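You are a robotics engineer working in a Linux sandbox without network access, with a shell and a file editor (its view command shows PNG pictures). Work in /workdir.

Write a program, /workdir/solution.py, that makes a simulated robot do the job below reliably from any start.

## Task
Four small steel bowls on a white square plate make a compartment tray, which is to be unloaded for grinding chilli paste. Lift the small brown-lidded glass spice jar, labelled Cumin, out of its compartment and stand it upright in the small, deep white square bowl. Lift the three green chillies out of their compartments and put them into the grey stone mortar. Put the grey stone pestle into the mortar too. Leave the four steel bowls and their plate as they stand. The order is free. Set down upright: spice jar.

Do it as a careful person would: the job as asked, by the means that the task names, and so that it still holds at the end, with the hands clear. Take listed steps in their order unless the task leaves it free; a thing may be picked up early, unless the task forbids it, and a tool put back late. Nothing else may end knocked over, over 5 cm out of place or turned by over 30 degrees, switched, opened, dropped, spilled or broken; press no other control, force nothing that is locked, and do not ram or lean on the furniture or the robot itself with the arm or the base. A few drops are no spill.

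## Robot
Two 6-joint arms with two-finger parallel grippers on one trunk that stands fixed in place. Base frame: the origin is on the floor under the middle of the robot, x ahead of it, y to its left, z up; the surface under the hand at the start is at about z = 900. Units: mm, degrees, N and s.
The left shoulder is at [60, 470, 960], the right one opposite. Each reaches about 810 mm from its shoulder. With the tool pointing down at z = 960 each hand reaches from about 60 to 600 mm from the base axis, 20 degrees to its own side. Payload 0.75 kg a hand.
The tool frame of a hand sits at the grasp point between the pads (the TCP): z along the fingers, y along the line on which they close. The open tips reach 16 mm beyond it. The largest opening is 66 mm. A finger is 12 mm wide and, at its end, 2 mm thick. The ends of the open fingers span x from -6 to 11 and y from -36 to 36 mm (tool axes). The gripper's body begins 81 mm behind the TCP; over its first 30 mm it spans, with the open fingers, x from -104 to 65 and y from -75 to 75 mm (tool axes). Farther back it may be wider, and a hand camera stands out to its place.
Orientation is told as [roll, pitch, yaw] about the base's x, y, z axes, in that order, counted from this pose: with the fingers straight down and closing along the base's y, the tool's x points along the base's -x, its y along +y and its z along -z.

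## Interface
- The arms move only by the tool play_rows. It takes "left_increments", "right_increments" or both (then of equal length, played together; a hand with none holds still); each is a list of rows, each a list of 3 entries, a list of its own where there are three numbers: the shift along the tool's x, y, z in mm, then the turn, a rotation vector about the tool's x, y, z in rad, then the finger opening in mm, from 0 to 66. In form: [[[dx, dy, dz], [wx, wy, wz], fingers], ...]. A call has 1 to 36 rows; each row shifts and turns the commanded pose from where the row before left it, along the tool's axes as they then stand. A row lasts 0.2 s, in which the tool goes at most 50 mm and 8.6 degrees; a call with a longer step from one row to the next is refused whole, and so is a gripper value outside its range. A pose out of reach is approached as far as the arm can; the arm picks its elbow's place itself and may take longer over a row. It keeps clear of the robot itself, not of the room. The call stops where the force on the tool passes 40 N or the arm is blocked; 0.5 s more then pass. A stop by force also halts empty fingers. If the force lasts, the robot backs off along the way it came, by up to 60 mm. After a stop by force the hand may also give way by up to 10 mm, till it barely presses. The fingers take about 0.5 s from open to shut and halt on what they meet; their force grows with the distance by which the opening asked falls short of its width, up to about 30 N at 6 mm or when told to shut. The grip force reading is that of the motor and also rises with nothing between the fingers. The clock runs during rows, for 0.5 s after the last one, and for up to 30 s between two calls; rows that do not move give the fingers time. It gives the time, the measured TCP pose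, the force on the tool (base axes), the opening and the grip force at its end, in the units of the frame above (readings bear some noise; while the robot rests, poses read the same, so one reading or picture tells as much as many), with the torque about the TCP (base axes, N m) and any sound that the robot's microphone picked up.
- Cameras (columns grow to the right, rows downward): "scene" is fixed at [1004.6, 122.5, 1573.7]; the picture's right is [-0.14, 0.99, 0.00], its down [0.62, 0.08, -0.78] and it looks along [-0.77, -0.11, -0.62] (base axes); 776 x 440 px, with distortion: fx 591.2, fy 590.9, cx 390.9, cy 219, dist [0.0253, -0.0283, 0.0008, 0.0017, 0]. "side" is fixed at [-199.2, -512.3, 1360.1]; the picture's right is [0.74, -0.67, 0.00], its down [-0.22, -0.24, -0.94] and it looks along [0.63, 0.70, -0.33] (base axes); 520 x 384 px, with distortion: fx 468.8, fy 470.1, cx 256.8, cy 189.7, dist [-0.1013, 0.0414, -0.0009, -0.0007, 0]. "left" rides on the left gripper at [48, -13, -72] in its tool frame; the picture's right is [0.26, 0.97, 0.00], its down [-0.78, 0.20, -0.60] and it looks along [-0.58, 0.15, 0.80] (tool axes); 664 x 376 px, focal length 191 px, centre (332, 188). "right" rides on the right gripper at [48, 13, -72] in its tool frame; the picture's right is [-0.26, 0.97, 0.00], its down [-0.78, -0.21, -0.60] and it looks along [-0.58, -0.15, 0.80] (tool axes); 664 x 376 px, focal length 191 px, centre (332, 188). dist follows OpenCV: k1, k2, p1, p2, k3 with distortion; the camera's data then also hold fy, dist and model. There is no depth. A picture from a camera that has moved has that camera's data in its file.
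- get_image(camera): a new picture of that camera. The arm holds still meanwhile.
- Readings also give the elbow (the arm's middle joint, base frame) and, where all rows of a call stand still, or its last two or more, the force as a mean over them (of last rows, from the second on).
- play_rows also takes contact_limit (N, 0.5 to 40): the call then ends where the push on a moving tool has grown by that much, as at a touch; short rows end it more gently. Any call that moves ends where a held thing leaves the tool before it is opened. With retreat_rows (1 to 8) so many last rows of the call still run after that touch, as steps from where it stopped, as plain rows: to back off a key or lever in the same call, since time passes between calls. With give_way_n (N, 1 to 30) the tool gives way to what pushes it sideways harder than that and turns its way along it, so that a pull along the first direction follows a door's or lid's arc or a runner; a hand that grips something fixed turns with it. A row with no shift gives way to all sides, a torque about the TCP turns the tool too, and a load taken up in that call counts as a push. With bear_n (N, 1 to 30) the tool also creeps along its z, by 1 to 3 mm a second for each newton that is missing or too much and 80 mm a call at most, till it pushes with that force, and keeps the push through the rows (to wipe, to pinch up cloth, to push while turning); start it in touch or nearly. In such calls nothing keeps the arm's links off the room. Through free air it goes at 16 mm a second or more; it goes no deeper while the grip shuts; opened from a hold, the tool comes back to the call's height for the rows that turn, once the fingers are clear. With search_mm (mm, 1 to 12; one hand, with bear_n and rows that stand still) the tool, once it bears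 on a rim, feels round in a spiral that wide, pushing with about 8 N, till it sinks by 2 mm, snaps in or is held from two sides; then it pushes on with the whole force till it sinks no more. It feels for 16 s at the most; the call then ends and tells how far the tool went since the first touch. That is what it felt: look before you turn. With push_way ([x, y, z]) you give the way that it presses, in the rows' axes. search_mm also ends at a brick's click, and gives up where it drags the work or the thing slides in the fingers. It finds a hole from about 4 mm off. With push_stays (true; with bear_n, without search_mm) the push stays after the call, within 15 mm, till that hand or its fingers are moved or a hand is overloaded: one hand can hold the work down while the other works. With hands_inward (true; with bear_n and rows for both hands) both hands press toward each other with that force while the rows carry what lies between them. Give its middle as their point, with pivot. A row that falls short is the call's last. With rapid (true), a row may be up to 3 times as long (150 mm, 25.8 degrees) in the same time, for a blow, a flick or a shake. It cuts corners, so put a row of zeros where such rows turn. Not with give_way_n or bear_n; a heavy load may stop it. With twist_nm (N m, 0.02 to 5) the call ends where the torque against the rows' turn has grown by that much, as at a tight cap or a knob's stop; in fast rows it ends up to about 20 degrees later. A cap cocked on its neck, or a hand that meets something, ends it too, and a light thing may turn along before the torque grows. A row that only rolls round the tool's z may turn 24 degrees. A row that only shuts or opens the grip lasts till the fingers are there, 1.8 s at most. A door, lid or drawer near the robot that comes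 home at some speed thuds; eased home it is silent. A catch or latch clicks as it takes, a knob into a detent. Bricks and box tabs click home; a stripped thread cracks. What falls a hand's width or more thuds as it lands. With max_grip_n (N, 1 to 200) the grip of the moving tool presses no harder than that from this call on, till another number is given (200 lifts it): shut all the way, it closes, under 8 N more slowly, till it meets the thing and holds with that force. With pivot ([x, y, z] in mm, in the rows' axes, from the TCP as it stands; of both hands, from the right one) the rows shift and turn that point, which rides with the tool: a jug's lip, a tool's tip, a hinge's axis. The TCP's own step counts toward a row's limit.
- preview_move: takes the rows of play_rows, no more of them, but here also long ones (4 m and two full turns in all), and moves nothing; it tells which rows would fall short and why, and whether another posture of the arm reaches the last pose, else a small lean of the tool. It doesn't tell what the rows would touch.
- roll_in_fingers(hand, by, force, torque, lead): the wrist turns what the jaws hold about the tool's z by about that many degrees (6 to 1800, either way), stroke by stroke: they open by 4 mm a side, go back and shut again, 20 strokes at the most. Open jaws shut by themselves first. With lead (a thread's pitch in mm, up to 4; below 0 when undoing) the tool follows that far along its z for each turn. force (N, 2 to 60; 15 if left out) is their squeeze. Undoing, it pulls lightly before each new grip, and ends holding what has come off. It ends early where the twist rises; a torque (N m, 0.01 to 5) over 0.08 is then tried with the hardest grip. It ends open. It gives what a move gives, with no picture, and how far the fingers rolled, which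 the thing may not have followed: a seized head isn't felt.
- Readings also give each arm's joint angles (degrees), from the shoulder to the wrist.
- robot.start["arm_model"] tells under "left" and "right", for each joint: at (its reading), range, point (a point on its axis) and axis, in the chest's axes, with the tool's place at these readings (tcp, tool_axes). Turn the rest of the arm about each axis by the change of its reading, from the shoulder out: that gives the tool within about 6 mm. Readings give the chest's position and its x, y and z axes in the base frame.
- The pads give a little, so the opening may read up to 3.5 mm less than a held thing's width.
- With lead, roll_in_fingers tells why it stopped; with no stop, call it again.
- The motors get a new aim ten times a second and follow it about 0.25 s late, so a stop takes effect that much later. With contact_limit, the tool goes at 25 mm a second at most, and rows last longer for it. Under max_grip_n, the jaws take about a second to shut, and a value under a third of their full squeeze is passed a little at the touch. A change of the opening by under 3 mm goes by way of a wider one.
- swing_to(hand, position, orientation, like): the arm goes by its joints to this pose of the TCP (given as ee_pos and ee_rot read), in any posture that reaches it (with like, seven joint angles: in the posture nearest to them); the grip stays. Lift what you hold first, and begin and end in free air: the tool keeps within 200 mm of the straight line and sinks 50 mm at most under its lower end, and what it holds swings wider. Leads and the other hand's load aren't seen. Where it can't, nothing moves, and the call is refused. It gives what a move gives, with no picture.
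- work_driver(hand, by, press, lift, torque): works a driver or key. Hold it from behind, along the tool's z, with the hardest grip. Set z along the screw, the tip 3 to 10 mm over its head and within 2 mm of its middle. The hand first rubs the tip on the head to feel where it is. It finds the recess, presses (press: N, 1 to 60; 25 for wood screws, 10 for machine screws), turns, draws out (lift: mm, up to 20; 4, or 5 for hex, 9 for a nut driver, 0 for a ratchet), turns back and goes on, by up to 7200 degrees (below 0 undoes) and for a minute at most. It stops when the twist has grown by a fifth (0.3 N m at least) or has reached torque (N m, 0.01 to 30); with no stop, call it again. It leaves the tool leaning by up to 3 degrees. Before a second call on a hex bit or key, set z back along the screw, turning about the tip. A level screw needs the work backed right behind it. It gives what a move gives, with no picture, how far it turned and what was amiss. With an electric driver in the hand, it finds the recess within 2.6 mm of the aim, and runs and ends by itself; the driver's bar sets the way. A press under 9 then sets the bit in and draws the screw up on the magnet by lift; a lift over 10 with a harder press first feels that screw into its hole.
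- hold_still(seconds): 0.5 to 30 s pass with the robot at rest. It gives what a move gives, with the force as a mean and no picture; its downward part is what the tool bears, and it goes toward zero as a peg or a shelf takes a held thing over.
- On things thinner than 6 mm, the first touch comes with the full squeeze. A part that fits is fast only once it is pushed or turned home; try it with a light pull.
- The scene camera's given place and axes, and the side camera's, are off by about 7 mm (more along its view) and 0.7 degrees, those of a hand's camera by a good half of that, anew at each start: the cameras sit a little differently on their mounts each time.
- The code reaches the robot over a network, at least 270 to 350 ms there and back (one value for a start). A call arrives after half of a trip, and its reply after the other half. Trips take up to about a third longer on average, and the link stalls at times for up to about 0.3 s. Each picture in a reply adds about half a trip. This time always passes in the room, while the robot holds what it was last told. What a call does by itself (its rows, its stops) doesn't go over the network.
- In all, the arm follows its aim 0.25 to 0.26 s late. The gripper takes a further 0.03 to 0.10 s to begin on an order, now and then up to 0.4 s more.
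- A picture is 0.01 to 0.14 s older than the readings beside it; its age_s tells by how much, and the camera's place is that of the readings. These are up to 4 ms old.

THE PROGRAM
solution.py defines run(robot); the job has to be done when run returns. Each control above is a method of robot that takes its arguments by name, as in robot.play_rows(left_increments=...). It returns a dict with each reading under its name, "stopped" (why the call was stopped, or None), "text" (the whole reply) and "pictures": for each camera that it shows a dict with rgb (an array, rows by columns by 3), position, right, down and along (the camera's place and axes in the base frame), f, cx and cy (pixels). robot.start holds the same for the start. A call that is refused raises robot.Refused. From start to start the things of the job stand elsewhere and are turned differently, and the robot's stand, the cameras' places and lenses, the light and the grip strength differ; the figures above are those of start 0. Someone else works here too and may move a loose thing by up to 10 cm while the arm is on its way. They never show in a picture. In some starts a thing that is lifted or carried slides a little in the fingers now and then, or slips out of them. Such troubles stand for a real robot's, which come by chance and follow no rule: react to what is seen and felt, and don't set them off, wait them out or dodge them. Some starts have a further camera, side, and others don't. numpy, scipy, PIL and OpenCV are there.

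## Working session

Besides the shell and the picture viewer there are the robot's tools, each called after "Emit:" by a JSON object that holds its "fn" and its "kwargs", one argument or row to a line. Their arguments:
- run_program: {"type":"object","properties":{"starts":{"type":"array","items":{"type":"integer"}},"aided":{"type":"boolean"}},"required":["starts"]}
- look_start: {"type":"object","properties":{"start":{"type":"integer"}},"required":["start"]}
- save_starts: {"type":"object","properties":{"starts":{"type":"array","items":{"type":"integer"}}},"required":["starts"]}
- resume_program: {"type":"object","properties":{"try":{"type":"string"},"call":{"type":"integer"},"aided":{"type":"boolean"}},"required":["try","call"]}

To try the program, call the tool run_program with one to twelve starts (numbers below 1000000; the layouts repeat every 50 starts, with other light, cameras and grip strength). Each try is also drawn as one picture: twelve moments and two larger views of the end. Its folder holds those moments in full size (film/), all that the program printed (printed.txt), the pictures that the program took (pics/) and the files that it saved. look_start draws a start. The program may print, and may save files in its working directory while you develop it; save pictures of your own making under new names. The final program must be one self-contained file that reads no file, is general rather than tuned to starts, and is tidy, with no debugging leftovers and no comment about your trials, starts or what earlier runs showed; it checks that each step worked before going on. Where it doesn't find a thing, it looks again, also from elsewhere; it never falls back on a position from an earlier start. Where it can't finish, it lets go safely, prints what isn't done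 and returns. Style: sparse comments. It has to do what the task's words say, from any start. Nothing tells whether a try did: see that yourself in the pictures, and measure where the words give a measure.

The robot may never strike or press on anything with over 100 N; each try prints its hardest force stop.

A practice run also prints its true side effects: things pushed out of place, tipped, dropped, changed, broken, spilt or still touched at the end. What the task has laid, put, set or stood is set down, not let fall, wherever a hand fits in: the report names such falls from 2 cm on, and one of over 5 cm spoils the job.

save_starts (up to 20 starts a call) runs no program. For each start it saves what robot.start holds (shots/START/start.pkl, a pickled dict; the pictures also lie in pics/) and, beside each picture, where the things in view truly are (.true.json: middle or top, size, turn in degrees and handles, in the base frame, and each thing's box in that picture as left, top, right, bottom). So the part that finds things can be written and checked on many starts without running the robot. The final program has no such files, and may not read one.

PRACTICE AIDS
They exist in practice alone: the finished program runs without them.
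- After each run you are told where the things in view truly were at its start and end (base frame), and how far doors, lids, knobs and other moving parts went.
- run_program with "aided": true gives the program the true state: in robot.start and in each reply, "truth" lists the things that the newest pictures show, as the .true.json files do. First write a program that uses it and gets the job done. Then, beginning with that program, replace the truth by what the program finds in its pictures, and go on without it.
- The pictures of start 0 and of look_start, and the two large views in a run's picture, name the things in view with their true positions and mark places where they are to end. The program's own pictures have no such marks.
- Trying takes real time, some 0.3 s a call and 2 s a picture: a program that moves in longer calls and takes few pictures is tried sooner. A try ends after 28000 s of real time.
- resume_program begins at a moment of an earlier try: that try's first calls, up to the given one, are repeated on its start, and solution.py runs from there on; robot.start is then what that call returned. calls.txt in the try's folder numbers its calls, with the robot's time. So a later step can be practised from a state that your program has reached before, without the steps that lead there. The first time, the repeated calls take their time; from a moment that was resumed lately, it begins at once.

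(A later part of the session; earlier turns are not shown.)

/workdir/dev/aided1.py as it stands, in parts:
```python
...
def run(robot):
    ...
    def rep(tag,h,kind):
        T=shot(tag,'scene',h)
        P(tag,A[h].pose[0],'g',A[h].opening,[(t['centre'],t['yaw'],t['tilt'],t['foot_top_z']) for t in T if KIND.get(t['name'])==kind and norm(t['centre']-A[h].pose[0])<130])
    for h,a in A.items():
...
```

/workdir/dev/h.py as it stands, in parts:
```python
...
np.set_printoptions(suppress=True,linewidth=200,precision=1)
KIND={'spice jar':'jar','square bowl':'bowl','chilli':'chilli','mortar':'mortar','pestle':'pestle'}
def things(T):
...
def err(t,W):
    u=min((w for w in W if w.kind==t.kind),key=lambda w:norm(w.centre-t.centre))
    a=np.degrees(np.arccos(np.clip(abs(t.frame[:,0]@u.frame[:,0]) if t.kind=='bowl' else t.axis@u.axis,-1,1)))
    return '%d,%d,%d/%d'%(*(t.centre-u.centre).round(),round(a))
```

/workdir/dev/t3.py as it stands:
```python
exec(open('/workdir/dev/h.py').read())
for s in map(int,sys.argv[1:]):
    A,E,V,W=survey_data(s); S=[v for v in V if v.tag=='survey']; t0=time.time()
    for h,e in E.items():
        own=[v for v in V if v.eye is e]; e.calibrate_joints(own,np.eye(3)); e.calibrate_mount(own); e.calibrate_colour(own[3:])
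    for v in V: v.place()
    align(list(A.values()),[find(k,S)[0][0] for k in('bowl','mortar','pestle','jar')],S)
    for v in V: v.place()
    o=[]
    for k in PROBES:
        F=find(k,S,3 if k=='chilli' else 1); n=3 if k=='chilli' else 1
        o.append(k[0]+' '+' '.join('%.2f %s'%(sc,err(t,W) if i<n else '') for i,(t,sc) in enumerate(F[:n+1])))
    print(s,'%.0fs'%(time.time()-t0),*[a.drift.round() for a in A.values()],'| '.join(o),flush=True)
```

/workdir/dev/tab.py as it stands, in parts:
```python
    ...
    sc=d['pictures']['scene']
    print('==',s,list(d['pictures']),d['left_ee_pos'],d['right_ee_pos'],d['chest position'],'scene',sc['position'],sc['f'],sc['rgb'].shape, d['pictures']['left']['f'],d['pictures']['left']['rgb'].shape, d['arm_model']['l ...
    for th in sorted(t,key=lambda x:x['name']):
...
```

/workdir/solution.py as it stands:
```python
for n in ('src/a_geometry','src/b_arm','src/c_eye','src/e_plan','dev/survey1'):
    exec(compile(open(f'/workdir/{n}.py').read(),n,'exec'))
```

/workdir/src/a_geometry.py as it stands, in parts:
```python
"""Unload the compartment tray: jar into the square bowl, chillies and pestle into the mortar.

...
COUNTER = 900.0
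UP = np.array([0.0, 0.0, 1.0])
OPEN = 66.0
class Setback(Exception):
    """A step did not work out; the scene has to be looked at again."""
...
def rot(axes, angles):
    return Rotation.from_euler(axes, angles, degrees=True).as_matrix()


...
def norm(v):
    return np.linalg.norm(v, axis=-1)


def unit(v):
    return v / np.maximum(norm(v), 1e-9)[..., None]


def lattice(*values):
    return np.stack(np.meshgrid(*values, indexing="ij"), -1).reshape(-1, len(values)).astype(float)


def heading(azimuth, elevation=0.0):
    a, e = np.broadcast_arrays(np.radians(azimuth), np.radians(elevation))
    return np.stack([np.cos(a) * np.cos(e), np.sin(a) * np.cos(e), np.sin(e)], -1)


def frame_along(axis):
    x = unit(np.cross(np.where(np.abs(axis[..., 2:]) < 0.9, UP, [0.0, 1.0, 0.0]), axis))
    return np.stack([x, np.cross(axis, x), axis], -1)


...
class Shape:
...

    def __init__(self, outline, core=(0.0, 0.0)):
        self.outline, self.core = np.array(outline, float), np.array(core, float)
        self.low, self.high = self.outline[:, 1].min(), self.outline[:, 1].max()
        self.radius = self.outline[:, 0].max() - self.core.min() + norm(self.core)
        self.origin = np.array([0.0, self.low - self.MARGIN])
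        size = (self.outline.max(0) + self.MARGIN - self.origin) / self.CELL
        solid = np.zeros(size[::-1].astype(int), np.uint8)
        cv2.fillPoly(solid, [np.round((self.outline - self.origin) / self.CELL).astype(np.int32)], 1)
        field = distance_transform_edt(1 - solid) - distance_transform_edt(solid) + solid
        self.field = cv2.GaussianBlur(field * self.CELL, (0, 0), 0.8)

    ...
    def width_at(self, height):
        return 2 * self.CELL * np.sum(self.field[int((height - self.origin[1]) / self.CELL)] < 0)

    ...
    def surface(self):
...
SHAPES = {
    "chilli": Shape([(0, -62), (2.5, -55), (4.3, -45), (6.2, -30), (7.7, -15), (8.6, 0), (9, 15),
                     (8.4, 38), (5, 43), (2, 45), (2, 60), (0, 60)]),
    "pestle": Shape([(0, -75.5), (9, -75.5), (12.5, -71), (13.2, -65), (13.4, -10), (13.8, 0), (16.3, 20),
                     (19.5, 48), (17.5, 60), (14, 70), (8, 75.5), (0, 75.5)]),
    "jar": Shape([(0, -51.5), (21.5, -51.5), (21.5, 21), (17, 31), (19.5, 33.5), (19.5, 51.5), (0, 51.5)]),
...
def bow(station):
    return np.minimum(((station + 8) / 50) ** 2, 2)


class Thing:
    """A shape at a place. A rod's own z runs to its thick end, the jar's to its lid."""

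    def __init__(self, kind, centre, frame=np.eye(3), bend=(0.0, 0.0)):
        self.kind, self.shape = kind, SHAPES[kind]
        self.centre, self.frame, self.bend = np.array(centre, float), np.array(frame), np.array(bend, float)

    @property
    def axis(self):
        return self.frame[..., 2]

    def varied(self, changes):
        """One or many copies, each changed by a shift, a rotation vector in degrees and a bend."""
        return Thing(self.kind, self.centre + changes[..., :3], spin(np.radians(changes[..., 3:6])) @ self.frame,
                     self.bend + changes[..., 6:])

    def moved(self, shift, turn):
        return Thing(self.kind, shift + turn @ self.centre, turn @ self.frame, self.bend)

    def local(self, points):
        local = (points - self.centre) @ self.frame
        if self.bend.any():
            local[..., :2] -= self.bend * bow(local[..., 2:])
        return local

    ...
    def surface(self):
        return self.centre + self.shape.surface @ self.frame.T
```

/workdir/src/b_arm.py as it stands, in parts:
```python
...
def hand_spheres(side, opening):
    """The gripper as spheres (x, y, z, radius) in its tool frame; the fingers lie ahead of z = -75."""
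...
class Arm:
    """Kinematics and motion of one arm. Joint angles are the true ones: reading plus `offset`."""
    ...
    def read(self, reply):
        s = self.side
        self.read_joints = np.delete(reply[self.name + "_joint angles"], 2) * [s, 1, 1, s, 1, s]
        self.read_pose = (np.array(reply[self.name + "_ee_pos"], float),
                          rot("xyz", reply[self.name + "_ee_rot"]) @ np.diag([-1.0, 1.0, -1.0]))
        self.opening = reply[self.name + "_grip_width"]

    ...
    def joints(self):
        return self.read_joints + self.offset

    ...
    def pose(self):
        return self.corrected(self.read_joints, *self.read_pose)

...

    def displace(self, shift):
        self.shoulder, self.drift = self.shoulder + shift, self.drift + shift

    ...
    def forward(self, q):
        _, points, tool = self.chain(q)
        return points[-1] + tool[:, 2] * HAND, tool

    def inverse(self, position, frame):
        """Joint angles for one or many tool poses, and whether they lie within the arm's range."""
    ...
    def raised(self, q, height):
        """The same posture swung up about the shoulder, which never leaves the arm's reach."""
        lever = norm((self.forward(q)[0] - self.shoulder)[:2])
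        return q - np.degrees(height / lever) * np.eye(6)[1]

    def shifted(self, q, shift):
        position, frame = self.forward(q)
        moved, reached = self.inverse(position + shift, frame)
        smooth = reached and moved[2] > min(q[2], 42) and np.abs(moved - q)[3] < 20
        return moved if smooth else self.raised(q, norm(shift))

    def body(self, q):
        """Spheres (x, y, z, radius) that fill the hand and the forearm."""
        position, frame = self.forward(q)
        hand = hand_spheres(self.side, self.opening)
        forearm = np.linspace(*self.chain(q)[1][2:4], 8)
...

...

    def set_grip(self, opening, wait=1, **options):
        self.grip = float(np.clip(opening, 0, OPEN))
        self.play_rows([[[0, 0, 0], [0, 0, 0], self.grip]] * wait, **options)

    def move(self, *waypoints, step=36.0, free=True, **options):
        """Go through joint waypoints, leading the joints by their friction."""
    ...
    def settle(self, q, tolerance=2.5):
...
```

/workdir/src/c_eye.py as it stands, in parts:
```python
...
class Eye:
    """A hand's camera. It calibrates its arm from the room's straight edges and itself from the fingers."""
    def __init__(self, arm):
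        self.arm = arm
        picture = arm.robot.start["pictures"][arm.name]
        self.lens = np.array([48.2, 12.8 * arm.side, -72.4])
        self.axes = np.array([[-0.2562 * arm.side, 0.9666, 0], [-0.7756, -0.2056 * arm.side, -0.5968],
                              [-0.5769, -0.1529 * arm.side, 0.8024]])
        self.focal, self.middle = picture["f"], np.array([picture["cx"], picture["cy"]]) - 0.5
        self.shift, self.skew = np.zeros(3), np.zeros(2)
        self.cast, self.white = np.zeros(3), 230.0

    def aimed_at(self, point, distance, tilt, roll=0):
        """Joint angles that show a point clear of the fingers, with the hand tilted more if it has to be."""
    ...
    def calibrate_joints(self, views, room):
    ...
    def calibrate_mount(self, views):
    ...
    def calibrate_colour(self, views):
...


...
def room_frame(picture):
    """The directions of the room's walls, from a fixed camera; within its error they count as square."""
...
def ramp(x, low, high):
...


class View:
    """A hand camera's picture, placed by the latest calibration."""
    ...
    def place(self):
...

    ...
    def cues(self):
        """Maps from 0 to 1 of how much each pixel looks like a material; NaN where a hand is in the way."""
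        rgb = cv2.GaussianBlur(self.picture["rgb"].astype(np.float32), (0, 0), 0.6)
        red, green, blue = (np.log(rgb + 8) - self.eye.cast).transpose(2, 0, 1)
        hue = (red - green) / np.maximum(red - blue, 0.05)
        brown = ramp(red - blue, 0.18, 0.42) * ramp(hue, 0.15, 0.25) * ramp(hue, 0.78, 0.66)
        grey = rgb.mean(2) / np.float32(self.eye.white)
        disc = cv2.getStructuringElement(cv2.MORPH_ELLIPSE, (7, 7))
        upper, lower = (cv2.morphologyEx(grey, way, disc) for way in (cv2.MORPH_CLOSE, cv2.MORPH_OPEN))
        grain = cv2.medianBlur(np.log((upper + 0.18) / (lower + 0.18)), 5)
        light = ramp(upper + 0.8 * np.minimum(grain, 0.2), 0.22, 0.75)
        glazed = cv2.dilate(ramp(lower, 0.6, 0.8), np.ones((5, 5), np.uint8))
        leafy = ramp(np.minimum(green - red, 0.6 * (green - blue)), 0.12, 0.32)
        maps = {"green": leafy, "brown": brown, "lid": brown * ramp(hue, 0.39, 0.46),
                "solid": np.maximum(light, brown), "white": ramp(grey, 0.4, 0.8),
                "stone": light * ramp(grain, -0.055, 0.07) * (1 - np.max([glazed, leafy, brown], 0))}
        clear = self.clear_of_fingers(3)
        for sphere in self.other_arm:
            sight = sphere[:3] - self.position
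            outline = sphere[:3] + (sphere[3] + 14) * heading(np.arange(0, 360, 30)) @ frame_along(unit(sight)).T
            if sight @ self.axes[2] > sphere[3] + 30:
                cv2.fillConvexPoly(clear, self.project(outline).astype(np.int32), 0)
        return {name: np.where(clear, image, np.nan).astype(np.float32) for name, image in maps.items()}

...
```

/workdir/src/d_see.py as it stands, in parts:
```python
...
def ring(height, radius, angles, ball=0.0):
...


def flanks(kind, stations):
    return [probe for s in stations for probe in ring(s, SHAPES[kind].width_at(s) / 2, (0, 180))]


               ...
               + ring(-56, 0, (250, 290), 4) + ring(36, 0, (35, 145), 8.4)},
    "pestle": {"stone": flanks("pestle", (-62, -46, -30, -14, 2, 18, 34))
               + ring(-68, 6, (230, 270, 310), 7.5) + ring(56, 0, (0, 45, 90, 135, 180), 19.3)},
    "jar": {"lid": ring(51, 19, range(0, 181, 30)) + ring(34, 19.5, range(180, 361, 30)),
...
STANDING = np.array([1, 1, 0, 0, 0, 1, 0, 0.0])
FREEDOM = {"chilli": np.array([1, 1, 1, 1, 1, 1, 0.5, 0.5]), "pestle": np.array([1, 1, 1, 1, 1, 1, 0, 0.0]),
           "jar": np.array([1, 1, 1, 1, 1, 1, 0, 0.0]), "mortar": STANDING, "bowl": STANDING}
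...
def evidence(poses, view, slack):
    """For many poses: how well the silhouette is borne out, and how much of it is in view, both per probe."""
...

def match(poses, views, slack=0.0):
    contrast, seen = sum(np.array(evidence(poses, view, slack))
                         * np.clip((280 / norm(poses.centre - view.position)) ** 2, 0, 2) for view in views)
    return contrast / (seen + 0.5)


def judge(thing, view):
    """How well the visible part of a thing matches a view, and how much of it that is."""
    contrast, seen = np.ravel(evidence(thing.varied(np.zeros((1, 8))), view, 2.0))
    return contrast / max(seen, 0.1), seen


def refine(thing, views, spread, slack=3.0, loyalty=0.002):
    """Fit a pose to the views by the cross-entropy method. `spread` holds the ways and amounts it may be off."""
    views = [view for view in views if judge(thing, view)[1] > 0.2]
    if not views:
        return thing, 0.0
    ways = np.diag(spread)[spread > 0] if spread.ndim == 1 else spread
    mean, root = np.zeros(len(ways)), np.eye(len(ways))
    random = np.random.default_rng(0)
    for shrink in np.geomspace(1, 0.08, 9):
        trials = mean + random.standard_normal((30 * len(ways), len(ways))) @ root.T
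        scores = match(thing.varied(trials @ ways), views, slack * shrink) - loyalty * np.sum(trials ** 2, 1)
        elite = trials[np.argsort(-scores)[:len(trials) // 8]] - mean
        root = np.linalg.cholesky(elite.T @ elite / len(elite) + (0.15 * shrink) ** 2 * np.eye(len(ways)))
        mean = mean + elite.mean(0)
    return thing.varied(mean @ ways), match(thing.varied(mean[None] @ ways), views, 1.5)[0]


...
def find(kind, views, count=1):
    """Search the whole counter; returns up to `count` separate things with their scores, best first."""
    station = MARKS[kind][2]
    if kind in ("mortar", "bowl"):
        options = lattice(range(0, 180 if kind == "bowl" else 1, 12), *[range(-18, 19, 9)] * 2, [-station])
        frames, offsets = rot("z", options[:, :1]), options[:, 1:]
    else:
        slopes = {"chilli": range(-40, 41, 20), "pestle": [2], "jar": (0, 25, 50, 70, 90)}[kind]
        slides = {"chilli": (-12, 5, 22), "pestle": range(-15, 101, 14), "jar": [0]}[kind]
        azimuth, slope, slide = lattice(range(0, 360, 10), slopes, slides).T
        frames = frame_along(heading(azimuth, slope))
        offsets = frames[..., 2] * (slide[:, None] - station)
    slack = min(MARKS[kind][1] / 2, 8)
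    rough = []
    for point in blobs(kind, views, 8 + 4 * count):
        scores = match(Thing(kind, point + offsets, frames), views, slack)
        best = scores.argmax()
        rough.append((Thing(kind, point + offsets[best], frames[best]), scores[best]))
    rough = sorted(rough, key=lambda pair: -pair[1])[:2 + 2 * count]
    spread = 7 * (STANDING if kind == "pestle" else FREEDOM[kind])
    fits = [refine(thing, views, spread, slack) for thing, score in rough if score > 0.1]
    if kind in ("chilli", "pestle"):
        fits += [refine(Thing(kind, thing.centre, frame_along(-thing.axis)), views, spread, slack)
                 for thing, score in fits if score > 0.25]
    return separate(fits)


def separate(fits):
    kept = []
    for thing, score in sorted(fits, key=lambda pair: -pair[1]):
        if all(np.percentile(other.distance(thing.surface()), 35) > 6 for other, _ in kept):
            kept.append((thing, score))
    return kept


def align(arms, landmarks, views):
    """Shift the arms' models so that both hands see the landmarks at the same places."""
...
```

View /workdir/dev/g1.png

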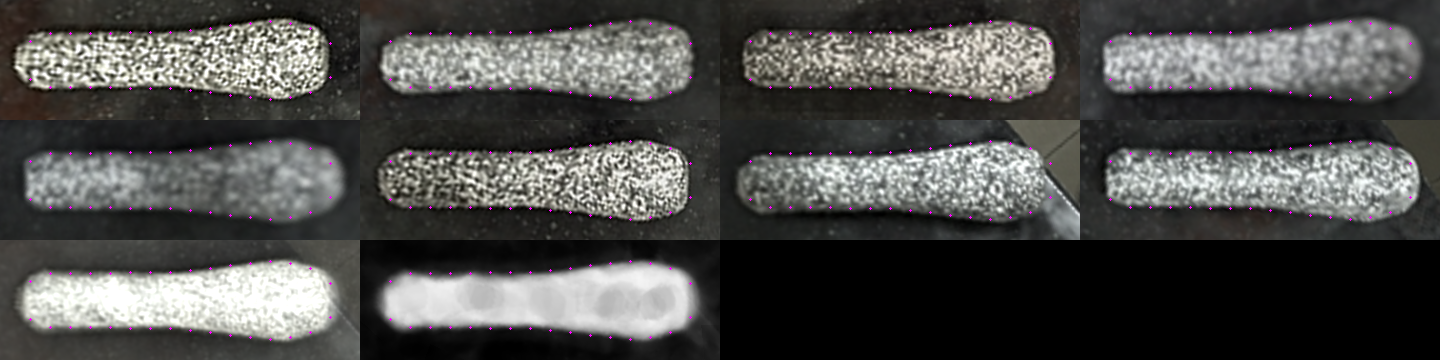

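```bash
cd /workdir && python3 - <<'EOF'
s=open('src/c_eye.py').read()
s=s.replace("ramp(lower, 0.6, 0.8)","ramp(lower - grain, 0.58, 0.78)")
s=s.replace('''        maps = {"green": leafy, "brown": brown, "lid": brown * ramp(hue, 0.39, 0.46),
''','''        leafy, brown, lid = (cv2.morphologyEx(image, cv2.MORPH_CLOSE, disc[1:-1, 1:-1])
                             for image in (leafy, brown, brown * ramp(hue, 0.39, 0.46)))
        maps = {"green": leafy, "brown": brown, "lid": lid,
''')
s=s.replace("brown = ramp(red - blue, 0.18, 0.42) * ramp(hue, 0.15, 0.25) * ramp(hue, 0.78, 0.66)\n        grey = rgb.mean(2) / np.float32(self.eye.white)",
 "grey = rgb.mean(2) / np.float32(self.eye.white)\n        brown = ramp(red - blue + 0.2 * grey, 0.27, 0.47) * ramp(hue, 0.15, 0.25) * ramp(hue, 0.72, 0.62)")
open('src/c_eye.py','w').write(s)

s=open('src/a_geometry.py').read()
s=s.replace('''    def varied(self''','''    def point(self, station):
        return self.centre + station * self.axis + bow(station) * np.sum(self.frame[..., :2] * self.bend, -1)

    def reversed(self):
        return Thing(self.kind, self.centre, self.frame * [1, -1, -1], self.bend * [1, -1])

    def __getitem__(self, index):
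        return Thing(self.kind, self.centre[index], self.frame[index])

    def varied(self''')
s=s.replace('''"""A shape at a place. A rod's''','''"""A shape at one pose or at many. A rod's''')
open('src/a_geometry.py','w').write(s)

s=open('src/d_see.py').read()
s=s.replace('''def flanks(kind, stations):
    return [probe for s in stations for probe in ring(s, SHAPES[kind].width_at(s) / 2, (0, 180))]''','''def flanks(kind, stations, shade=0.0):
    return [probe for s in stations for probe in ring(s, SHAPES[kind].width_at(s) / 2 - shade, (0, 180))]''')
s=s.replace('''18, 34))
               + ring(-68, 6, (230, 270, 310), 7.5) + ring(56, 0, (0, 45, 90, 135, 180), 19.3)''','''18, 34, 50), shade=1.0)
               + ring(-68, 6, (230, 270, 310), 7.5) + ring(56, 0, (35, 70, 110, 145), 19.3)''')
s=s.replace("(0, 0, (250, 290), 4)","XX")
i=s.index('def match('); j=s.index('def judge')
s=s[:i]+'''def support(poses, views, slack):
    """Evidence summed over views. A view that speaks against a pose counts as nothing: it may be obstructed."""
    return sum(np.maximum(evidence(poses, view, slack), 0)
               * min((300 / norm(poses.centre.mean(0) - view.position)) ** 2, 2) for view in views)


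def match(poses, views, slack):
    contrast, seen = support(poses, views, slack)
    return contrast / (seen + 0.4)


'''+s[j:]
s=s.replace('''    random = np.random.default_rng(0)
''','''    random = np.random.default_rng(0)
    loyalty *= support(thing[None], views, slack)[1]
''').replace("scores = match(thing.varied(trials @ ways), views, slack * shrink) -","scores = support(thing.varied(trials @ ways), views, slack * shrink)[0] -")
s=s.replace('''        scores = match(Thing(kind, point + offsets, frames), views, slack)
        best = scores.argmax()
        rough.append((Thing(kind, point + offsets[best], frames[best]), scores[best]))
''','''        poses = Thing(kind, point + offsets, frames)
        best = poses[support(poses, views, slack)[0].argmax()]
        rough.append((best, match(best[None], views, slack)[0]))
''')
i=s.index('    fits = [refine(thing, views, spread'); j=s.index('def separate')
s=s[:i]+'''    return separate([fit_either_way(thing, views, spread, slack) for thing, score in rough if score > 0.12])


def fit_either_way(thing, views, spread, slack):
    fits = [refine(thing, views, spread, slack)]
    if thing.kind in ("chilli", "pestle"):
        fits.append(refine(fits[0][0].reversed(), views, spread, slack))
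    return max(fits, key=lambda pair: support(pair[0].varied(np.zeros((1, 8))), views, 0.5)[0])


def find_inside(kind, mortar, views):
    """Rods that stand in the mortar and lean on its rim, with their scores."""
    azimuth, slope, aside, out = lattice(range(0, 360, 8), range(30, 81, 10), range(-24, 25, 12), range(20, 81, 10)).T
    axes = -heading(azimuth, slope)
    girth = SHAPES[kind].width_at(-20) / 2
    rest = mortar.centre + 52 * heading(azimuth + aside) + 89 * UP + girth * heading(azimuth, slope + 90)
    poses = Thing(kind, rest - (SHAPES[kind].low + out[:, None]) * axes, frame_along(axes))
    gap = mortar.distance(poses.point(55)) - SHAPES[kind].width_at(55) / 2
    poses = poses[(gap > -3) & (gap < 20) & (poses.point(55)[:, 2] > COUNTER + 15)]
    scores, fits = match(poses, views, 3.0), []
    for _ in range(5 if kind == "chilli" else 2):
        best = poses[scores.argmax()]
        scores[norm(poses.point(-35) - best.point(-35)) < 14] = -1
        fits.append(refine(best, views, 3 * FREEDOM[kind]))
    return separate(fits)


'''+s[j:]
open('src/d_see.py','w').write(s)
EOF
cat > src/e_plan.py <<'EOF'


# ---------------------------------------------------------------- planning

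CLUTTER = COUNTER + 45  # low dishes may stand anywhere, so only fingers go beneath this height
STATIONS = {"chilli": (-20, -10, 5), "pestle": (-30, -15), "jar": (12, 0)}
PINCH = {"chilli": (2.0, 0.0, 6.0), "pestle": (2.0, 0.0, 2.0), "jar": (2.0, 0.0, 4.0)}
CONTAINER = {"jar": "bowl", "chilli": "mortar", "pestle": "mortar"}


def clearance(spheres, positions, frames, obstacles, floor):
    """The least gap between the hand, at each of the given tool poses, and its surroundings."""
    points = positions[:, None] + spheres[:, :3] @ frames.transpose(0, 2, 1)
    gaps = points[..., 2] - floor
    for thing in obstacles:
        near = np.all(np.abs(points - thing.centre) < max(thing.shape.radius, thing.shape.high) + 55, -1)
        gaps[near] = np.minimum(gaps[near], thing.distance(points[near]))
    return (gaps - spheres[:, 3]).min(1)


def gape(kind, station):
    return min(OPEN, SHAPES[kind].width_at(station) + (18 if kind == "chilli" else 24))


def holds(arm, poses, costs, station, pinch, obstacles, tilts, leans=(0,), slant=None, floor=COUNTER):
    """All sound ways to hold a rod at the given poses, with its `station` at the tool point `pinch`.

    Returns their costs, slants and joint angles. The slant is the angle from the tool's x to the rod's axis.
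    """
    index, tilt, lean, flip = lattice(np.arange(len(costs)), tilts, leans, (-1, 1)).T
    rods = poses[index.astype(int)]
    bearing = arm.bearing(rods.point(station))
    z = unit(heading(bearing, tilt - 90) + np.tan(np.radians(lean))[:, None] * heading(bearing + 90))
    y = flip[:, None] * unit(np.cross(z, rods.axis) + 1e-9)
    frame = np.stack([np.cross(y, z), y, z], -1)
    along = np.einsum("ni,nij->nj", rods.axis, frame)
    angle = np.degrees(np.arctan2(along[:, 2], along[:, 0]))
    keep = np.abs(along[:, 2]) < 0.87 if slant is None else np.abs((angle - slant + 180) % 360 - 180) < 2
    if not keep.any():
        return np.zeros(0), np.zeros(0), np.zeros((0, 6))
    cost, angle, frame = costs[index[keep].astype(int)], angle[keep], frame[keep]
    position = rods[keep].point(station) - frame @ pinch
    spheres = hand_spheres(arm.side, gape(poses.kind, station))
    tips = position[:, 2] + (frame[:, 2] @ spheres[spheres[:, 2] > 7, :3].T).min(1)
    shortfall = np.maximum(floor + 1 - tips, 0)
    position = position + shortfall[:, None] * UP
    q, keep = arm.inverse(position, frame)
    keep &= shortfall < 7
    cost = (cost + shortfall + (q[:, 3] / 15) ** 2 + (np.maximum(45 - q[:, 2], 0) / 5) ** 2
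            + (q[:, 5] / 90) ** 2 + (frame[:, 2, 1] / 0.17) ** 2)
    gap = clearance(spheres, position[keep], frame[keep], obstacles,
                    np.where(spheres[:, 2] < -75, CLUTTER, COUNTER - 10))
    return [values[gap > 2] for values in (cost[keep] + 0.3 * np.maximum(12 - gap, 0) ** 2, angle[keep], q[keep])]


def goals(arm, kind, container, contents):
    """Poses, with their costs, in which a thing may be let go in its container."""
    if kind == "jar":
        shifts = lattice((0, -8, 8), (0, -8, 8), [53.0])
        return (Thing(kind, container.centre + shifts @ container.frame.T, [np.eye(3)] * len(shifts)),
                norm(shifts[:, :2]))
    slopes, foot, rest = ((60, 67, 74), 60, 22) if kind == "chilli" else ((48, 55, 63, 72, 82), 56, 46)
    slope, swing, ahead, aside, lift = lattice(slopes, (-30, 0, 30, 180), (-12, 0, 12), (-14, 0, 14), (0, 7, 15)).T
    azimuth = arm.bearing(container.centre) + swing
    axes = -heading(azimuth, slope)
    feet = ahead[:, None] * heading(azimuth) + aside[:, None] * heading(azimuth + 90) + (rest + lift)[:, None] * UP
    poses = Thing(kind, container.centre + feet - foot * axes, frame_along(axes))
    stations = np.arange(-50, 51, 10)
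    points = np.array([poses.point(s) for s in stations])
    girth = np.array([[SHAPES[kind].width_at(s) / 2] for s in stations])
    rim_gap = (container.distance(points) - girth)[stations < 20].min(0)
    costs = 0.7 * lift + np.where(rim_gap > 2, (rim_gap - 2) / 8, (2 - rim_gap) / 1.5) ** 2 + 4 * (swing == 180)
    for other in contents:
        elbow_room = np.where(stations < 0, 16, 2 if kind == "chilli" else 8)[:, None]
        costs += (np.maximum(elbow_room + girth - other.distance(points), 0).max(0) / 5) ** 2
    return poses, costs


def grasps(arm, thing, station, obstacles):
    floor = max(COUNTER, thing.surface()[:, 2].min() - 2)
    cost, slant, q = holds(arm, thing[None], np.zeros(1), station, PINCH[thing.kind], obstacles,
                           np.arange(-42, 80, 4), np.arange(-42, 43, 6), floor=floor)
    return cost + (np.sin(np.radians(slant)) / 0.3) ** 2, slant, q


def plan_pick(arm, thing, places, obstacles):
    """The best grasp that also allows one of the places, as (cost, station, joint angles)."""
    best = np.inf, None, None
    for rank, station in enumerate(STATIONS[thing.kind]):
        pick_cost, pick_slant, q = grasps(arm, thing, station, obstacles)
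        if pick_cost.min(initial=np.inf) + 2 * rank >= best[0]:
            continue
        put_cost, put_slant, _ = holds(arm, *places, station, PINCH[thing.kind], obstacles, np.arange(-10, 92, 4))
        mismatch = np.abs((pick_slant[:, None] - put_slant + 180) % 360 - 180)
        total = np.where(mismatch < 2.5, put_cost, np.inf).min(1, initial=np.inf) + pick_cost + 2 * rank
        if total.min() < best[0]:
            best = total.min(), station, q[total.argmin()]
    return best


def plan_place(arm, places, obstacles):
    """Joint angles that bring the load, as it sits in the fingers, to the best of the places; or None."""
    load = arm.load
    station = np.clip((PINCH[load.kind] - load.centre) @ load.axis, -45, 45)
    slant = np.degrees(np.arctan2(load.axis[2], load.axis[0]))
    for give in (0, -4, 4, -8, 8):
        cost, _, q = holds(arm, *places, station, load.centre + station * load.axis, obstacles,
                           np.arange(-20, 96, 2), slant=slant + give)
        if len(cost):
            return q[cost.argmin()]
    return None


def is_placed(thing, container):
    if thing.kind == "jar":
        x, y, z = container.local(thing.point(-51))
        return thing.axis[2] > 0.96 and max(abs(x), abs(y)) < 32 and z < 16
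    lowest = min((container.local(thing.point(s)) for s in (-50, 50)), key=lambda point: point[2])
    return norm(lowest[:2]) < 50 and lowest[2] < 76 and norm(container.local(thing.centre)[:2]) < 56
EOF
cat > src/f_job.py <<'EOF'


# ---------------------------------------------------------------- the job

COUNT = {"jar": 1, "chilli": 3, "pestle": 1}
SQUEEZE = {"jar": 22, "chilli": 11, "pestle": 200}
SURE = {"jar": 0.3, "chilli": 0.3, "pestle": 0.28, "mortar": 0.2, "bowl": 0.35}
PARKED = np.array([0, -20, 90, 0, 90, 0.0])
HEADROOM = COUNTER + 85

# Viewpoints of the left hand (point, distance, tilt, roll); the right hand mirrors them.
WALL_VIEWS = [((600, 350, 1130), 290, 65, -55), ((620, 200, 1150), 290, 75, 0), ((560, 150, 1100), 290, 60, 55)]
SURVEY_VIEWS = [((370, 300, 930), 400, 10, 55), ((470, 200, 930), 400, 20, 55), ((350, 60, 930), 400, 18, 30),
                ((500, 20, 930), 390, 24, 15), ((370, -110, 930), 400, 30, -45), ((420, 200, 930), 380, 12, -10)]
WIDER_VIEWS = [((280, 400, 910), 330, 0, 20), ((520, 420, 910), 330, 16, 0), ((620, 220, 910), 350, 24, -30),
               ((620, -40, 910), 360, 30, 0), ((440, 100, 910), 310, 0, -70), ((270, 100, 910), 330, 0, -20)]


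class Job:
    def __init__(self, robot):
        self.robot = robot
        self.arms = [Arm(robot, "right"), Arm(robot, "left")]
        self.eyes = {arm: Eye(arm) for arm in self.arms}
        self.containers, self.compartments, self.loose, self.placed = {}, [], [], []
        self.views = []

    def other(self, arm):
        return self.arms[1 - self.arms.index(arm)]

    def obstacles(self, *left_out):
        things = [*self.containers.values(), *self.compartments, *self.loose, *self.placed]
        return [thing for thing in things if thing not in left_out]

    def contents(self):
        return [thing for thing in self.placed if thing.kind != "jar"]

    def goals(self, arm, kind):
        return goals(arm, kind, self.containers[CONTAINER[kind]], self.contents())

    # moving and looking

    def travel(self, arm, q):
        """Move to a posture by a route that stays above everything on the counter."""
        spheres = hand_spheres(arm.side, OPEN)
        if arm.load is not None:
            spheres = np.r_[spheres, np.insert(arm.load.surface(), 3, 0.0, axis=1)]
        ends = [(joints, arm.forward(joints)[0][2]) for joints in (arm.joints, q)]
        for top in min(ends[0][1], ends[1][1]) + np.arange(0, 240, 15):
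            route = [arm.shifted(joints, max(top - height, 0) * UP) for joints, height in ends]
            positions, frames = map(np.array, zip(*map(arm.forward, np.linspace(*route, 16))))
            if clearance(spheres, positions, frames, self.obstacles(), HEADROOM).min() > 20:
                break
        other = self.other(arm)
        mine = np.concatenate([arm.body(joints) for joints in (*np.linspace(*route, 10), q)])
        theirs = other.body(other.joints)
        if (norm(mine[:, None, :3] - theirs[:, :3]) - mine[:, 3:] - theirs[:, 3]).min() < 35:
            self.stand_aside(other)
        arm.move(*route, q)

    def stand_aside(self, arm):
        if arm.load is None:
            arm.move(arm.raised(arm.joints, max(1130 - arm.pose[0][2], 0)), PARKED)
        else:
            position, frame = arm.pose
            frame = rot("z", 10 * arm.side - arm.joints[0]) @ frame
            aside = arm.inverse(arm.shoulder + 480 * heading(10 * arm.side) + 190 * UP, frame)[0]
            arm.move(arm.shifted(arm.joints, max(1150 - position[2], 0) * UP), aside)

    def view(self, arm):
        return View(self.eyes[arm], self.other(arm))

    def look(self, arm, point, distance, tilt, roll=0):
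        self.travel(arm, self.eyes[arm].aimed_at(point, distance, tilt, roll))
        return self.view(arm)

    def tour(self, viewpoints):
        views = []
        for arm in self.arms:
            if norm(self.other(arm).joints - PARKED) > 15:
                self.stand_aside(self.other(arm))
            arm.grip = OPEN
            views += [self.look(arm, (x, -arm.side * y, z), distance, tilt, -arm.side * roll)
                      for (x, y, z), distance, tilt, roll in viewpoints]
        return views

    def watch(self, arm, container):
        q = self.eyes[arm].aimed_at(container.centre + 75 * UP, 350, 38)
        if np.abs(q - arm.joints).max() > 4 or arm.grip < OPEN:
            arm.grip = OPEN
            self.travel(arm, q)

    # taking stock

    def calibrate(self):
        room = room_frame(self.robot.start["pictures"]["scene"])
        views = self.tour(WALL_VIEWS + SURVEY_VIEWS)
        for eye in self.eyes.values():
            own = [view for view in views if view.eye is eye]
            eye.calibrate_mount(own)
            eye.calibrate_joints(own, room)
            eye.calibrate_colour(own[len(WALL_VIEWS):])
            self.views += own[len(WALL_VIEWS):]
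        for view in self.views:
            view.place()
        align(self.arms, [thing for kind in ("bowl", "mortar", "pestle", "jar")
                          for thing, score in find(kind, self.views)[:1] if score > 0.7 * SURE[kind]], self.views)
        for view in self.views:
            view.place()

    def read_views(self):
        """Sort what the views show into loose and placed things; returns the kinds that are short."""
        self.containers = {kind: thing for kind in ("bowl", "mortar")
                           for thing, score in find(kind, self.views)[:1] if score > SURE[kind]}
        self.loose, self.placed = [], []
        missing = [kind for kind in ("bowl", "mortar") if kind not in self.containers]
        for kind, count in COUNT.items():
            container = self.containers.get(CONTAINER[kind])
            fits = [fit for fit in find(kind, self.views, count) if fit[1] > SURE[kind]]
            if container is not None and kind != "jar":
                fits += [fit for fit in find_inside(kind, container, self.views) if fit[1] > 0.6 * SURE[kind]]
            things = [thing for thing, _ in separate(fits)[:count]]
            for thing in things:
                (self.placed if container is not None and is_placed(thing, container) else self.loose).append(thing)
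            if len(things) < count:
                missing.append(kind)
        return missing

    def take_stock(self):
        if self.views:
            self.views = self.tour(SURVEY_VIEWS)
        else:
            self.calibrate()
        if self.read_views():
            self.views += self.tour(WIDER_VIEWS)
            self.read_views()
        if not self.compartments:
            self.compartments = [Thing("compartment", [*thing.centre[:2], COUNTER]) for thing in self.loose
                                 if thing.kind != "pestle" and thing.centre[2] > COUNTER + 35]

    def next_thing(self):
        """The jar stands in the chillies' way, and the pestle goes on top of them."""
        def rank(thing):
            free_tip = min([other.distance(thing.point(-50)[None])[0] for other in self.loose
                            if other is not thing] + [20])
            return list(COUNT).index(thing.kind), -free_tip
        return min((thing for thing in self.loose if CONTAINER[thing.kind] in self.containers), key=rank, default=None)

    # picking

    def choose_grasp(self, thing, *left_out):
        obstacles = self.obstacles(thing, *left_out, *self.contents())
        plans = [(*plan_pick(arm, thing, self.goals(arm, thing.kind), obstacles), arm) for arm in self.arms]
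        cost, station, q, arm = min(plans, key=lambda plan: plan[0])
        if not np.isfinite(cost):
            raise Setback(f"no hand can take the {thing.kind} as it lies")
        return arm, station, q

    def pick(self, known):
        kind = known.kind
        arm, station, q = self.choose_grasp(known)
        self.watch(self.other(arm), self.containers[CONTAINER[kind]])
        arm.grip = OPEN
        views = [self.look(arm, known.centre, 270, 36), self.look(arm, known.centre, 260, 0, q[5])]
        thing, score = fit_either_way(known, views, 6 * FREEDOM[kind], 5.0)
        if score < SURE[kind]:
            raise Setback(f"the {kind} is not where it was seen")
        arm, station, q = self.choose_grasp(thing, known)
        self.watch(self.other(arm), self.containers[CONTAINER[kind]])
        position, frame = arm.forward(q)
        reach = position - thing.point(station)
        arm.grip = gape(kind, station)
        self.travel(arm, arm.shifted(q, -80 * frame[:, 2]))
        for back in (40 if kind == "jar" else 26, 0):
            views = views[:2] + [self.view(arm)]
            thing = refine(thing, views + views[-1:], 3 * FREEDOM[kind])[0]
            if judge(thing, views[-1])[0] < 0.7 * SURE[kind]:
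                raise Setback(f"the {kind} has moved")
            q = arm.inverse(thing.point(station) + reach, frame)[0]
            arm.move(arm.shifted(q, -back * frame[:, 2]), step=16)
        arm.settle(q)
        arm.set_grip(0, max_grip_n=SQUEEZE[kind])
        if not 0.3 < arm.opening / thing.shape.width_at(station) < 1.5:
            raise Setback(f"the fingers missed the {kind}")
        self.loose.remove(known)
        arm.take(thing)
        arm.move(arm.shifted(q, 70 * UP), step=18)
        self.check_load(arm, [self.view(arm)])
        return arm

    def check_load(self, arm, views):
        """Make sure that the load is still held, and see how it sits in the fingers now."""
        if arm.opening < 2.5:
            raise Setback(f"the {arm.load.kind} has slipped from the fingers")
        position, frame = arm.pose
        thing = arm.load.moved(position, frame)
        turns = (frame * [2, 12, 3]).T
        swings = np.cross(np.radians(turns), thing.centre - position - frame @ PINCH[thing.kind])
        ways = np.zeros((8, 8))
        ways[:3, :3], ways[3:6, :6], ways[6:, 6:] = (frame * [5, 2, 3]).T, np.c_[swings, turns], 3 * np.eye(2)
        seen, score = refine(thing, views, ways[FREEDOM[thing.kind] > 0], loyalty=0.005)
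        if score > SURE[thing.kind]:
            arm.take(seen)

    # placing

    def stands_still(self, container, view):
        seen = refine(container, [view], 6 * STANDING, 5.0)[0]
        return judge(seen, view)[0] > SURE[container.kind] and norm(seen.centre - container.centre) < 12

    def find_again(self, arm, container):
        self.stand_aside(self.other(arm))
        views = []
        for shifts in ([(0, 0, 50), (-60, 30, 50), (60, -30, 50)], [(0, 110, 50), (0, -110, 50)]):
            views += [self.look(arm, container.centre + shift, 360, 16) for shift in shifts]
            for thing, score in find(container.kind, views)[:1]:
                if score > SURE[container.kind]:
                    self.containers[thing.kind] = thing
                    self.placed = [other.moved(thing.centre - container.centre, np.eye(3))
                                   if CONTAINER[other.kind] == thing.kind else other for other in self.placed]
                    return
        raise Setback(f"the {container.kind} is not to be seen")

    def deliver(self, arm):
        kind, helper = arm.load.kind, self.other(arm)
        checked = False
        for _ in range(8):
            container = self.containers[CONTAINER[kind]]
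            q = plan_place(arm, self.goals(arm, kind), self.obstacles(*self.contents()))
            if q is None:
                raise Setback(f"the {arm.name} hand cannot bring the {kind} into the {container.kind}")
            depth = COUNTER + container.shape.high - arm.load.moved(*arm.forward(q)).surface()[:, 2].min()
            if checked:
                arm.move(arm.shifted(q, (depth + 12) * UP), step=18)
                return self.set_down(arm, q)
            self.watch(helper, container)
            self.travel(arm, arm.shifted(q, (depth + 35) * UP))
            overview = self.view(helper)
            self.check_load(arm, [self.view(arm), overview])
            checked = self.stands_still(container, overview)
            if not checked:
                self.find_again(helper, container)
        raise Setback(f"the {container.kind} does not stay in place")

    def set_down(self, arm, q):
        arm.move(arm.shifted(q, 30 * UP), q, step=13, free=False)
        thing = arm.load.moved(*arm.pose)
        self.release(arm)
        self.placed.append(thing)

    def release(self, arm):
        arm.load = None
        arm.set_grip(arm.opening + 14, wait=4)
        back = arm.shifted(arm.joints, -32 * arm.pose[1][:, 2])
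        arm.move(back, arm.shifted(back, 70 * UP), step=20)

    def carry_out(self):
        for _ in range(5):
            try:
                self.take_stock()
                if self.next_thing() is None:
                    break
                while (thing := self.next_thing()) is not None:
                    self.deliver(self.pick(thing))
            except Setback as trouble:
                print(trouble)
                for arm in self.arms:
                    if arm.grip < OPEN or arm.pose[0][2] < 1080:
                        self.release(arm)
        for arm in self.arms:
            self.stand_aside(arm)


def run(robot):
    Job(robot).carry_out()
EOF
python3 - <<'EOF'
s=open('/workdir/src/b_arm.py').read()
s=s.replace('''    def displace(''','''    def take(self, thing):
        position, frame = self.pose
        self.load = thing.moved(-frame.T @ position, frame.T)

    def displace(''')
open('/workdir/src/b_arm.py','w').write(s)
EOF
cat > dev/spy.py <<'EOF'
# development-only logging wrapped round the real code
import pickle,time,traceback,sys
np.set_printoptions(suppress=True,linewidth=200,precision=1)
_K={'spice jar':'jar','square bowl':'bowl','chilli':'chilli','mortar':'mortar','pestle':'pestle'}
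_S=dict(truth=[],clock=0,views=[],moves=[],events=[],depth=0)
_LOG=open('log.txt','w')
def _P(*a): print('%4d'%_S['clock'],*a,file=_LOG,flush=True)
def _t(t):
    c=t.centre; s='%s(%d,%d,%d)'%(t.kind,*c.round())
    if t.kind in COUNT: s+=' az%d el%d'%(np.degrees(np.arctan2(t.axis[1],t.axis[0])),np.degrees(np.arcsin(np.clip(t.axis[2],-1,1))))
    T=[u for u in _S['truth'] if _K.get(u['name'])==t.kind]
    if T:
        u=min(T,key=lambda u:norm(u['centre']-c)); e=c-u['centre']
        if t.kind not in COUNT: e[2]=0
        s+=' err[%d,%d,%d]'%tuple(e.round())
        if t.kind in COUNT: s+=' y%d t%d z%d-%d'%(u['yaw'],u['tilt'],*u['foot_top_z'])
    return s
def _wrap(owner,name,after=None,before=None):
    f=owner[name] if isinstance(owner,dict) else getattr(owner,name)
    def g(*a,**k):
        caller=sys._getframe(1).f_code.co_name
        if before: before(*a)
        t0=time.process_time(); r=f(*a,**k); _S['dt']=time.process_time()-t0; _S['caller']=caller
        if after: after(r,*a)
        return r
    owner.__setitem__(name,g) if isinstance(owner,dict) else setattr(owner,name,g)
def _state(t): return (t.kind,t.centre,t.frame,t.bend)
def _ev(name,thing,views,**k): _S['events'].append(dict(name=name,thing=thing and _state(thing),views=[v.id for v in views],clock=_S['clock'],**k))
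def _view(r,v,*a): v.id=len(_S['views']); v.truth=_S['last']; v.clock=_S['clock']; _S['views'].append(v)
_wrap(View,'__init__',_view)
G=globals()
_wrap(G,'find',lambda r,k,v,*a:_P('  find',k,'%.1fs'%_S['dt'],*['\n         %.2f %s'%(s,_t(t)) for t,s in r[:COUNT.get(k,1)+1]]))
_wrap(G,'find_inside',lambda r,k,m,v,*a:(_ev('inside',m,v,kind=k),_P('  inside',k,'%.1fs'%_S['dt'],*['\n         %.2f %s'%(s,_t(t)) for t,s in r[:4] if s>.08])))
def _refine(r,t,views,*a):
    if _S['caller'] not in('fit_either_way','align','find_inside','find'):
        _ev(_S['caller'],t,views,out=_state(r[0])); _P('   ',_S['caller'],'v%d'%views[-1].id,'%.2f'%r[1],_t(r[0]),*['%.2f/%.1f'%judge(r[0],v) for v in list(dict.fromkeys(views))[-3:]])
_wrap(G,'refine',_refine)
_wrap(G,'fit_either_way',lambda r,t,views,*a:_S['caller']!='find' and (_ev('inspect',t,views,out=_state(r[0])),_P('    inspect v%d %.2f'%(views[-1].id,r[1]),_t(r[0]),*['%.2f/%.1f'%judge(r[0],v) for v in views])))
_wrap(G,'plan_pick',lambda r,a,t,*_:np.isfinite(r[0]) and _P('    plan',a.name,'%.1f'%r[0],r[1],r[2].round(),'%.1fs'%_S['dt']))
_wrap(G,'plan_place',lambda q,a,*_:_P('    place',None) if q is None else _P('    place',q.round(),a.forward(q)[0],_t(a.load.moved(*a.forward(q))).split(' err')[0]))
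_wrap(G,'align',lambda r,arms,*_:[_P(a.name,a.offset,a.drift) for a in arms])
_wrap(Job,'read_views',lambda r,j:(_ev('stock',None,j.views),_P('STOCK missing',r,'loose',[t.kind for t in j.loose],'placed',[t.kind for t in j.placed])))
_wrap(Job,'pick',before=lambda j,t,*a:_P('PICK',_t(t)))
_wrap(Job,'release',before=lambda j,a,*_:_P('  release at',a.pose[0]))
_wrap(Arm,'set_grip',lambda r,a,*_:_P('    grip',a.grip,'->',a.opening,a.pose[0]))
def _move(r,a,*w):
    _S['moves'].append(dict(h=a.name,w=w,q=a.joints,cmd=a.command,read=a.read_pose,rq=a.read_joints,play=a.play,trim=a.trim,caller=_S['caller']))
    if _S['caller'] not in('travel','stand_aside'): _P('      move',_S['caller'],'miss',a.pose[0]-a.forward(w[-1])[0],'g',a.opening)
_wrap(Arm,'move',_move)
_wrap(Setback,'__init__',lambda r,s,*a:_P('SETBACK',*a))
class _Robot:
    def __init__(s,r): s.r=r; s.start=r.start; s.Refused=r.Refused
    def get_image(s,**k):
        r=s.r.get_image(**k); T=_S['last']=r.get('truth',[])
        _S['truth']=T+[u for u in _S['truth'] if u['name'] not in [t['name'] for t in T] or (u['name']=='chilli' and all(t['name']!='chilli' or norm(np.subtract(t['centre'],u['centre']))>60 for t in T) and u['foot_top_z'][1]<965)]
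        return {'pictures':r['pictures']}
    def __getattr__(s,n):
        def f(**k):
            r=dict(getattr(s.r,n)(**k)); _S['clock']=r.get('clock',0); r.pop('truth',0)
            x=[k for k in r if 'sound' in k or 'heard' in k]
            if r['stopped'] or x: _P('REPLY',r['stopped'],[(k,r[k]) for k in x],r['left_grip_width'],r['right_grip_width'],r['left_ee_pos'],r['right_ee_pos'])
            return r
        return f
_run=run
def run(robot):
    try: _run(_Robot(robot))
    except Exception: _P(traceback.format_exc()); raise
    finally:
        V=_S['views']; E={v.eye.arm.name:v.eye for v in V}
        pickle.dump(dict(start={k:v for k,v in robot.start.items()},events=_S['events'],moves=_S['moves'],
            eyes={h:dict(shift=e.shift,skew=e.skew,cast=e.cast,white=e.white,offset=e.arm.offset,drift=e.arm.drift) for h,e in E.items()},
            views=[dict({k:x for k,x in v.__dict__.items() if k not in('eye','cues')},h=v.eye.arm.name) for v in V]),open('log.pkl','wb'))
        _P('END cpu %.0f'%time.process_time())
EOF
cat > dev/stub.py <<'EOF'
import glob
for n in sorted(glob.glob('/workdir/src/*.py'))+['/workdir/dev/spy.py']:
    exec(compile(open(n).read(),n,'exec'))
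EOF
cp dev/stub.py solution.py; rm dev/data.pkl; df -h /workdir | tail -1
export OMP_NUM_THREADS=1 OPENBLAS_NUM_THREADS=1; python3 dev/t3.py 0 1 2 3 4 5 > /tmp/a & python3 dev/t3.py 6 7 8 9 10 11 >/tmp/b; wait; cat /tmp/a /tmp/b
```

```text
/dev/vda        252G  2.5G   79G   4% /
0 9s [-5. -4. -2.] [ 5.  4. -0.] c 0.76 -6,-12,-4/4 0.62 -4,-8,-2/1 0.46 -3,-33,-3/31 0.38 | p 0.58 -3,-5,-2/2 0.20 | j 0.58 -7,-8,-1/2 0.12 | m 0.40 -6,-7,0/0| b 0.69 -5,-7,0/0 0.12 
1 8s [-3.  0. -0.] [ 3. -0. -0.] c 0.57 -2,-13,-1/3 0.44 -11,-12,25/64 0.43 1,-21,-6/109 0.29 | p 0.49 0,4,2/2 0.21 | j 0.54 -1,-2,0/1 0.11 | m 0.45 -1,1,0/0| b 0.71 0,0,0/0 0.15 
2 9s [ 1. -4. -0.] [-1.  4. -0.] c 0.71 -3,-3,-5/4 0.45 -6,-19,11/40 0.35 -9,10,17/73 0.30 | p 0.56 -3,3,0/2 0.18 | j 0.49 -4,23,6/33 0.18 | m 0.45 -3,2,0/0| b 0.75 -4,1,0/0 0.14 
3 9s [ 0. -2. -0.] [-0.  2. -1.] c 0.73 0,-5,-4/6 0.50 -6,-13,18/42 0.37 7,-12,-17/57 0.32 | p 0.46 0,1,2/2| j 0.52 -3,2,0/3 0.10 | m 0.44 -1,0,0/0| b 0.80 -2,0,0/0 0.14 
4 9s [ 3. -0. -1.] [-3.  0. -1.] c 0.76 1,-6,-1/5 0.60 2,-3,5/7 0.52 -3,-19,19/49 0.46 | p 0.55 -1,1,2/2 0.23 | j 0.56 1,0,0/1 0.15 | m 0.40 3,2,0/0| b 0.75 2,0,0/0 0.20 
5 9s [ 1.  1. -0.] [-1. -1. -2.] c 0.74 2,-6,-1/5 0.50 -2,-17,16/41 0.39 -12,11,26/62| p 0.43 2,1,2/2 0.25 | j 0.55 2,2,-1/2 0.09 | m 0.43 3,1,0/0| b 0.75 3,1,0/0 0.19 
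6 9s [-2. -5. -0.] [2. 5. 0.] c 0.74 -4,-5,-2/5 0.60 -2,-3,0/4 0.53 -5,-18,11/32| p 0.53 -2,-2,2/2 0.23 | j 0.46 -6,23,7/34 0.09 | m 0.44 -4,-1,0/0 0.06 | b 0.74 -4,-1,0/0 0.17 
7 8s [-1. -3. -0.] [ 1.  3. -0.] c 0.72 -3,-12,-1/4 0.55 -6,-15,13/39 0.37 7,-26,-21/119| p 0.50 -3,-1,2/2 0.20 | j 0.52 -4,-1,0/1 0.09 | m 0.39 -2,-1,0/0| b 0.77 -2,-2,0/0 0.17 
8 9s [-0.  1. -0.] [ 0. -1. -1.] c 0.67 0,-7,-1/6 0.42 -4,-7,11/21 0.34 -10,3,17/143 0.33 | p 0.44 0,1,2/2 0.22 | j 0.57 -2,1,0/3 0.43 | m 0.32 4,0,0/0| b 0.71 1,0,0/0 0.17 
9 10s [ 2. -3. -0.] [-2.  3. -1.] c 0.71 -1,-6,-4/5 0.58 0,-6,1/9 0.47 4,-22,-6/31 0.41 | p 0.52 -3,3,2/2 0.21 | j 0.52 -4,3,-3/5 0.40 | m 0.42 -2,0,0/0| b 0.79 -3,0,0/1 0.15 
10 9s [5. 4. 1.] [-5. -4. -1.] c 0.62 1,-4,0/5 0.56 3,-1,3/1 0.45 -22,-12,27/68 0.41 | p 0.47 -4,0,2/2 0.23 | j 0.44 -1,1,3/1 0.27 | m 0.29 5,3,0/0| b 0.52 3,3,0/0 0.19 
11 10s [ 2. -2. -0.] [-2.  2. -1.] c 0.71 0,-2,-4/4 0.48 -13,-11,26/46 0.37 0,7,4/11 0.16 | p 0.60 -1,5,2/2 0.20 | j 0.53 -4,5,-1/4 0.37 | m 0.42 0,4,0/0 0.10 | b 0.79 -2,3,0/1 0.16 
```

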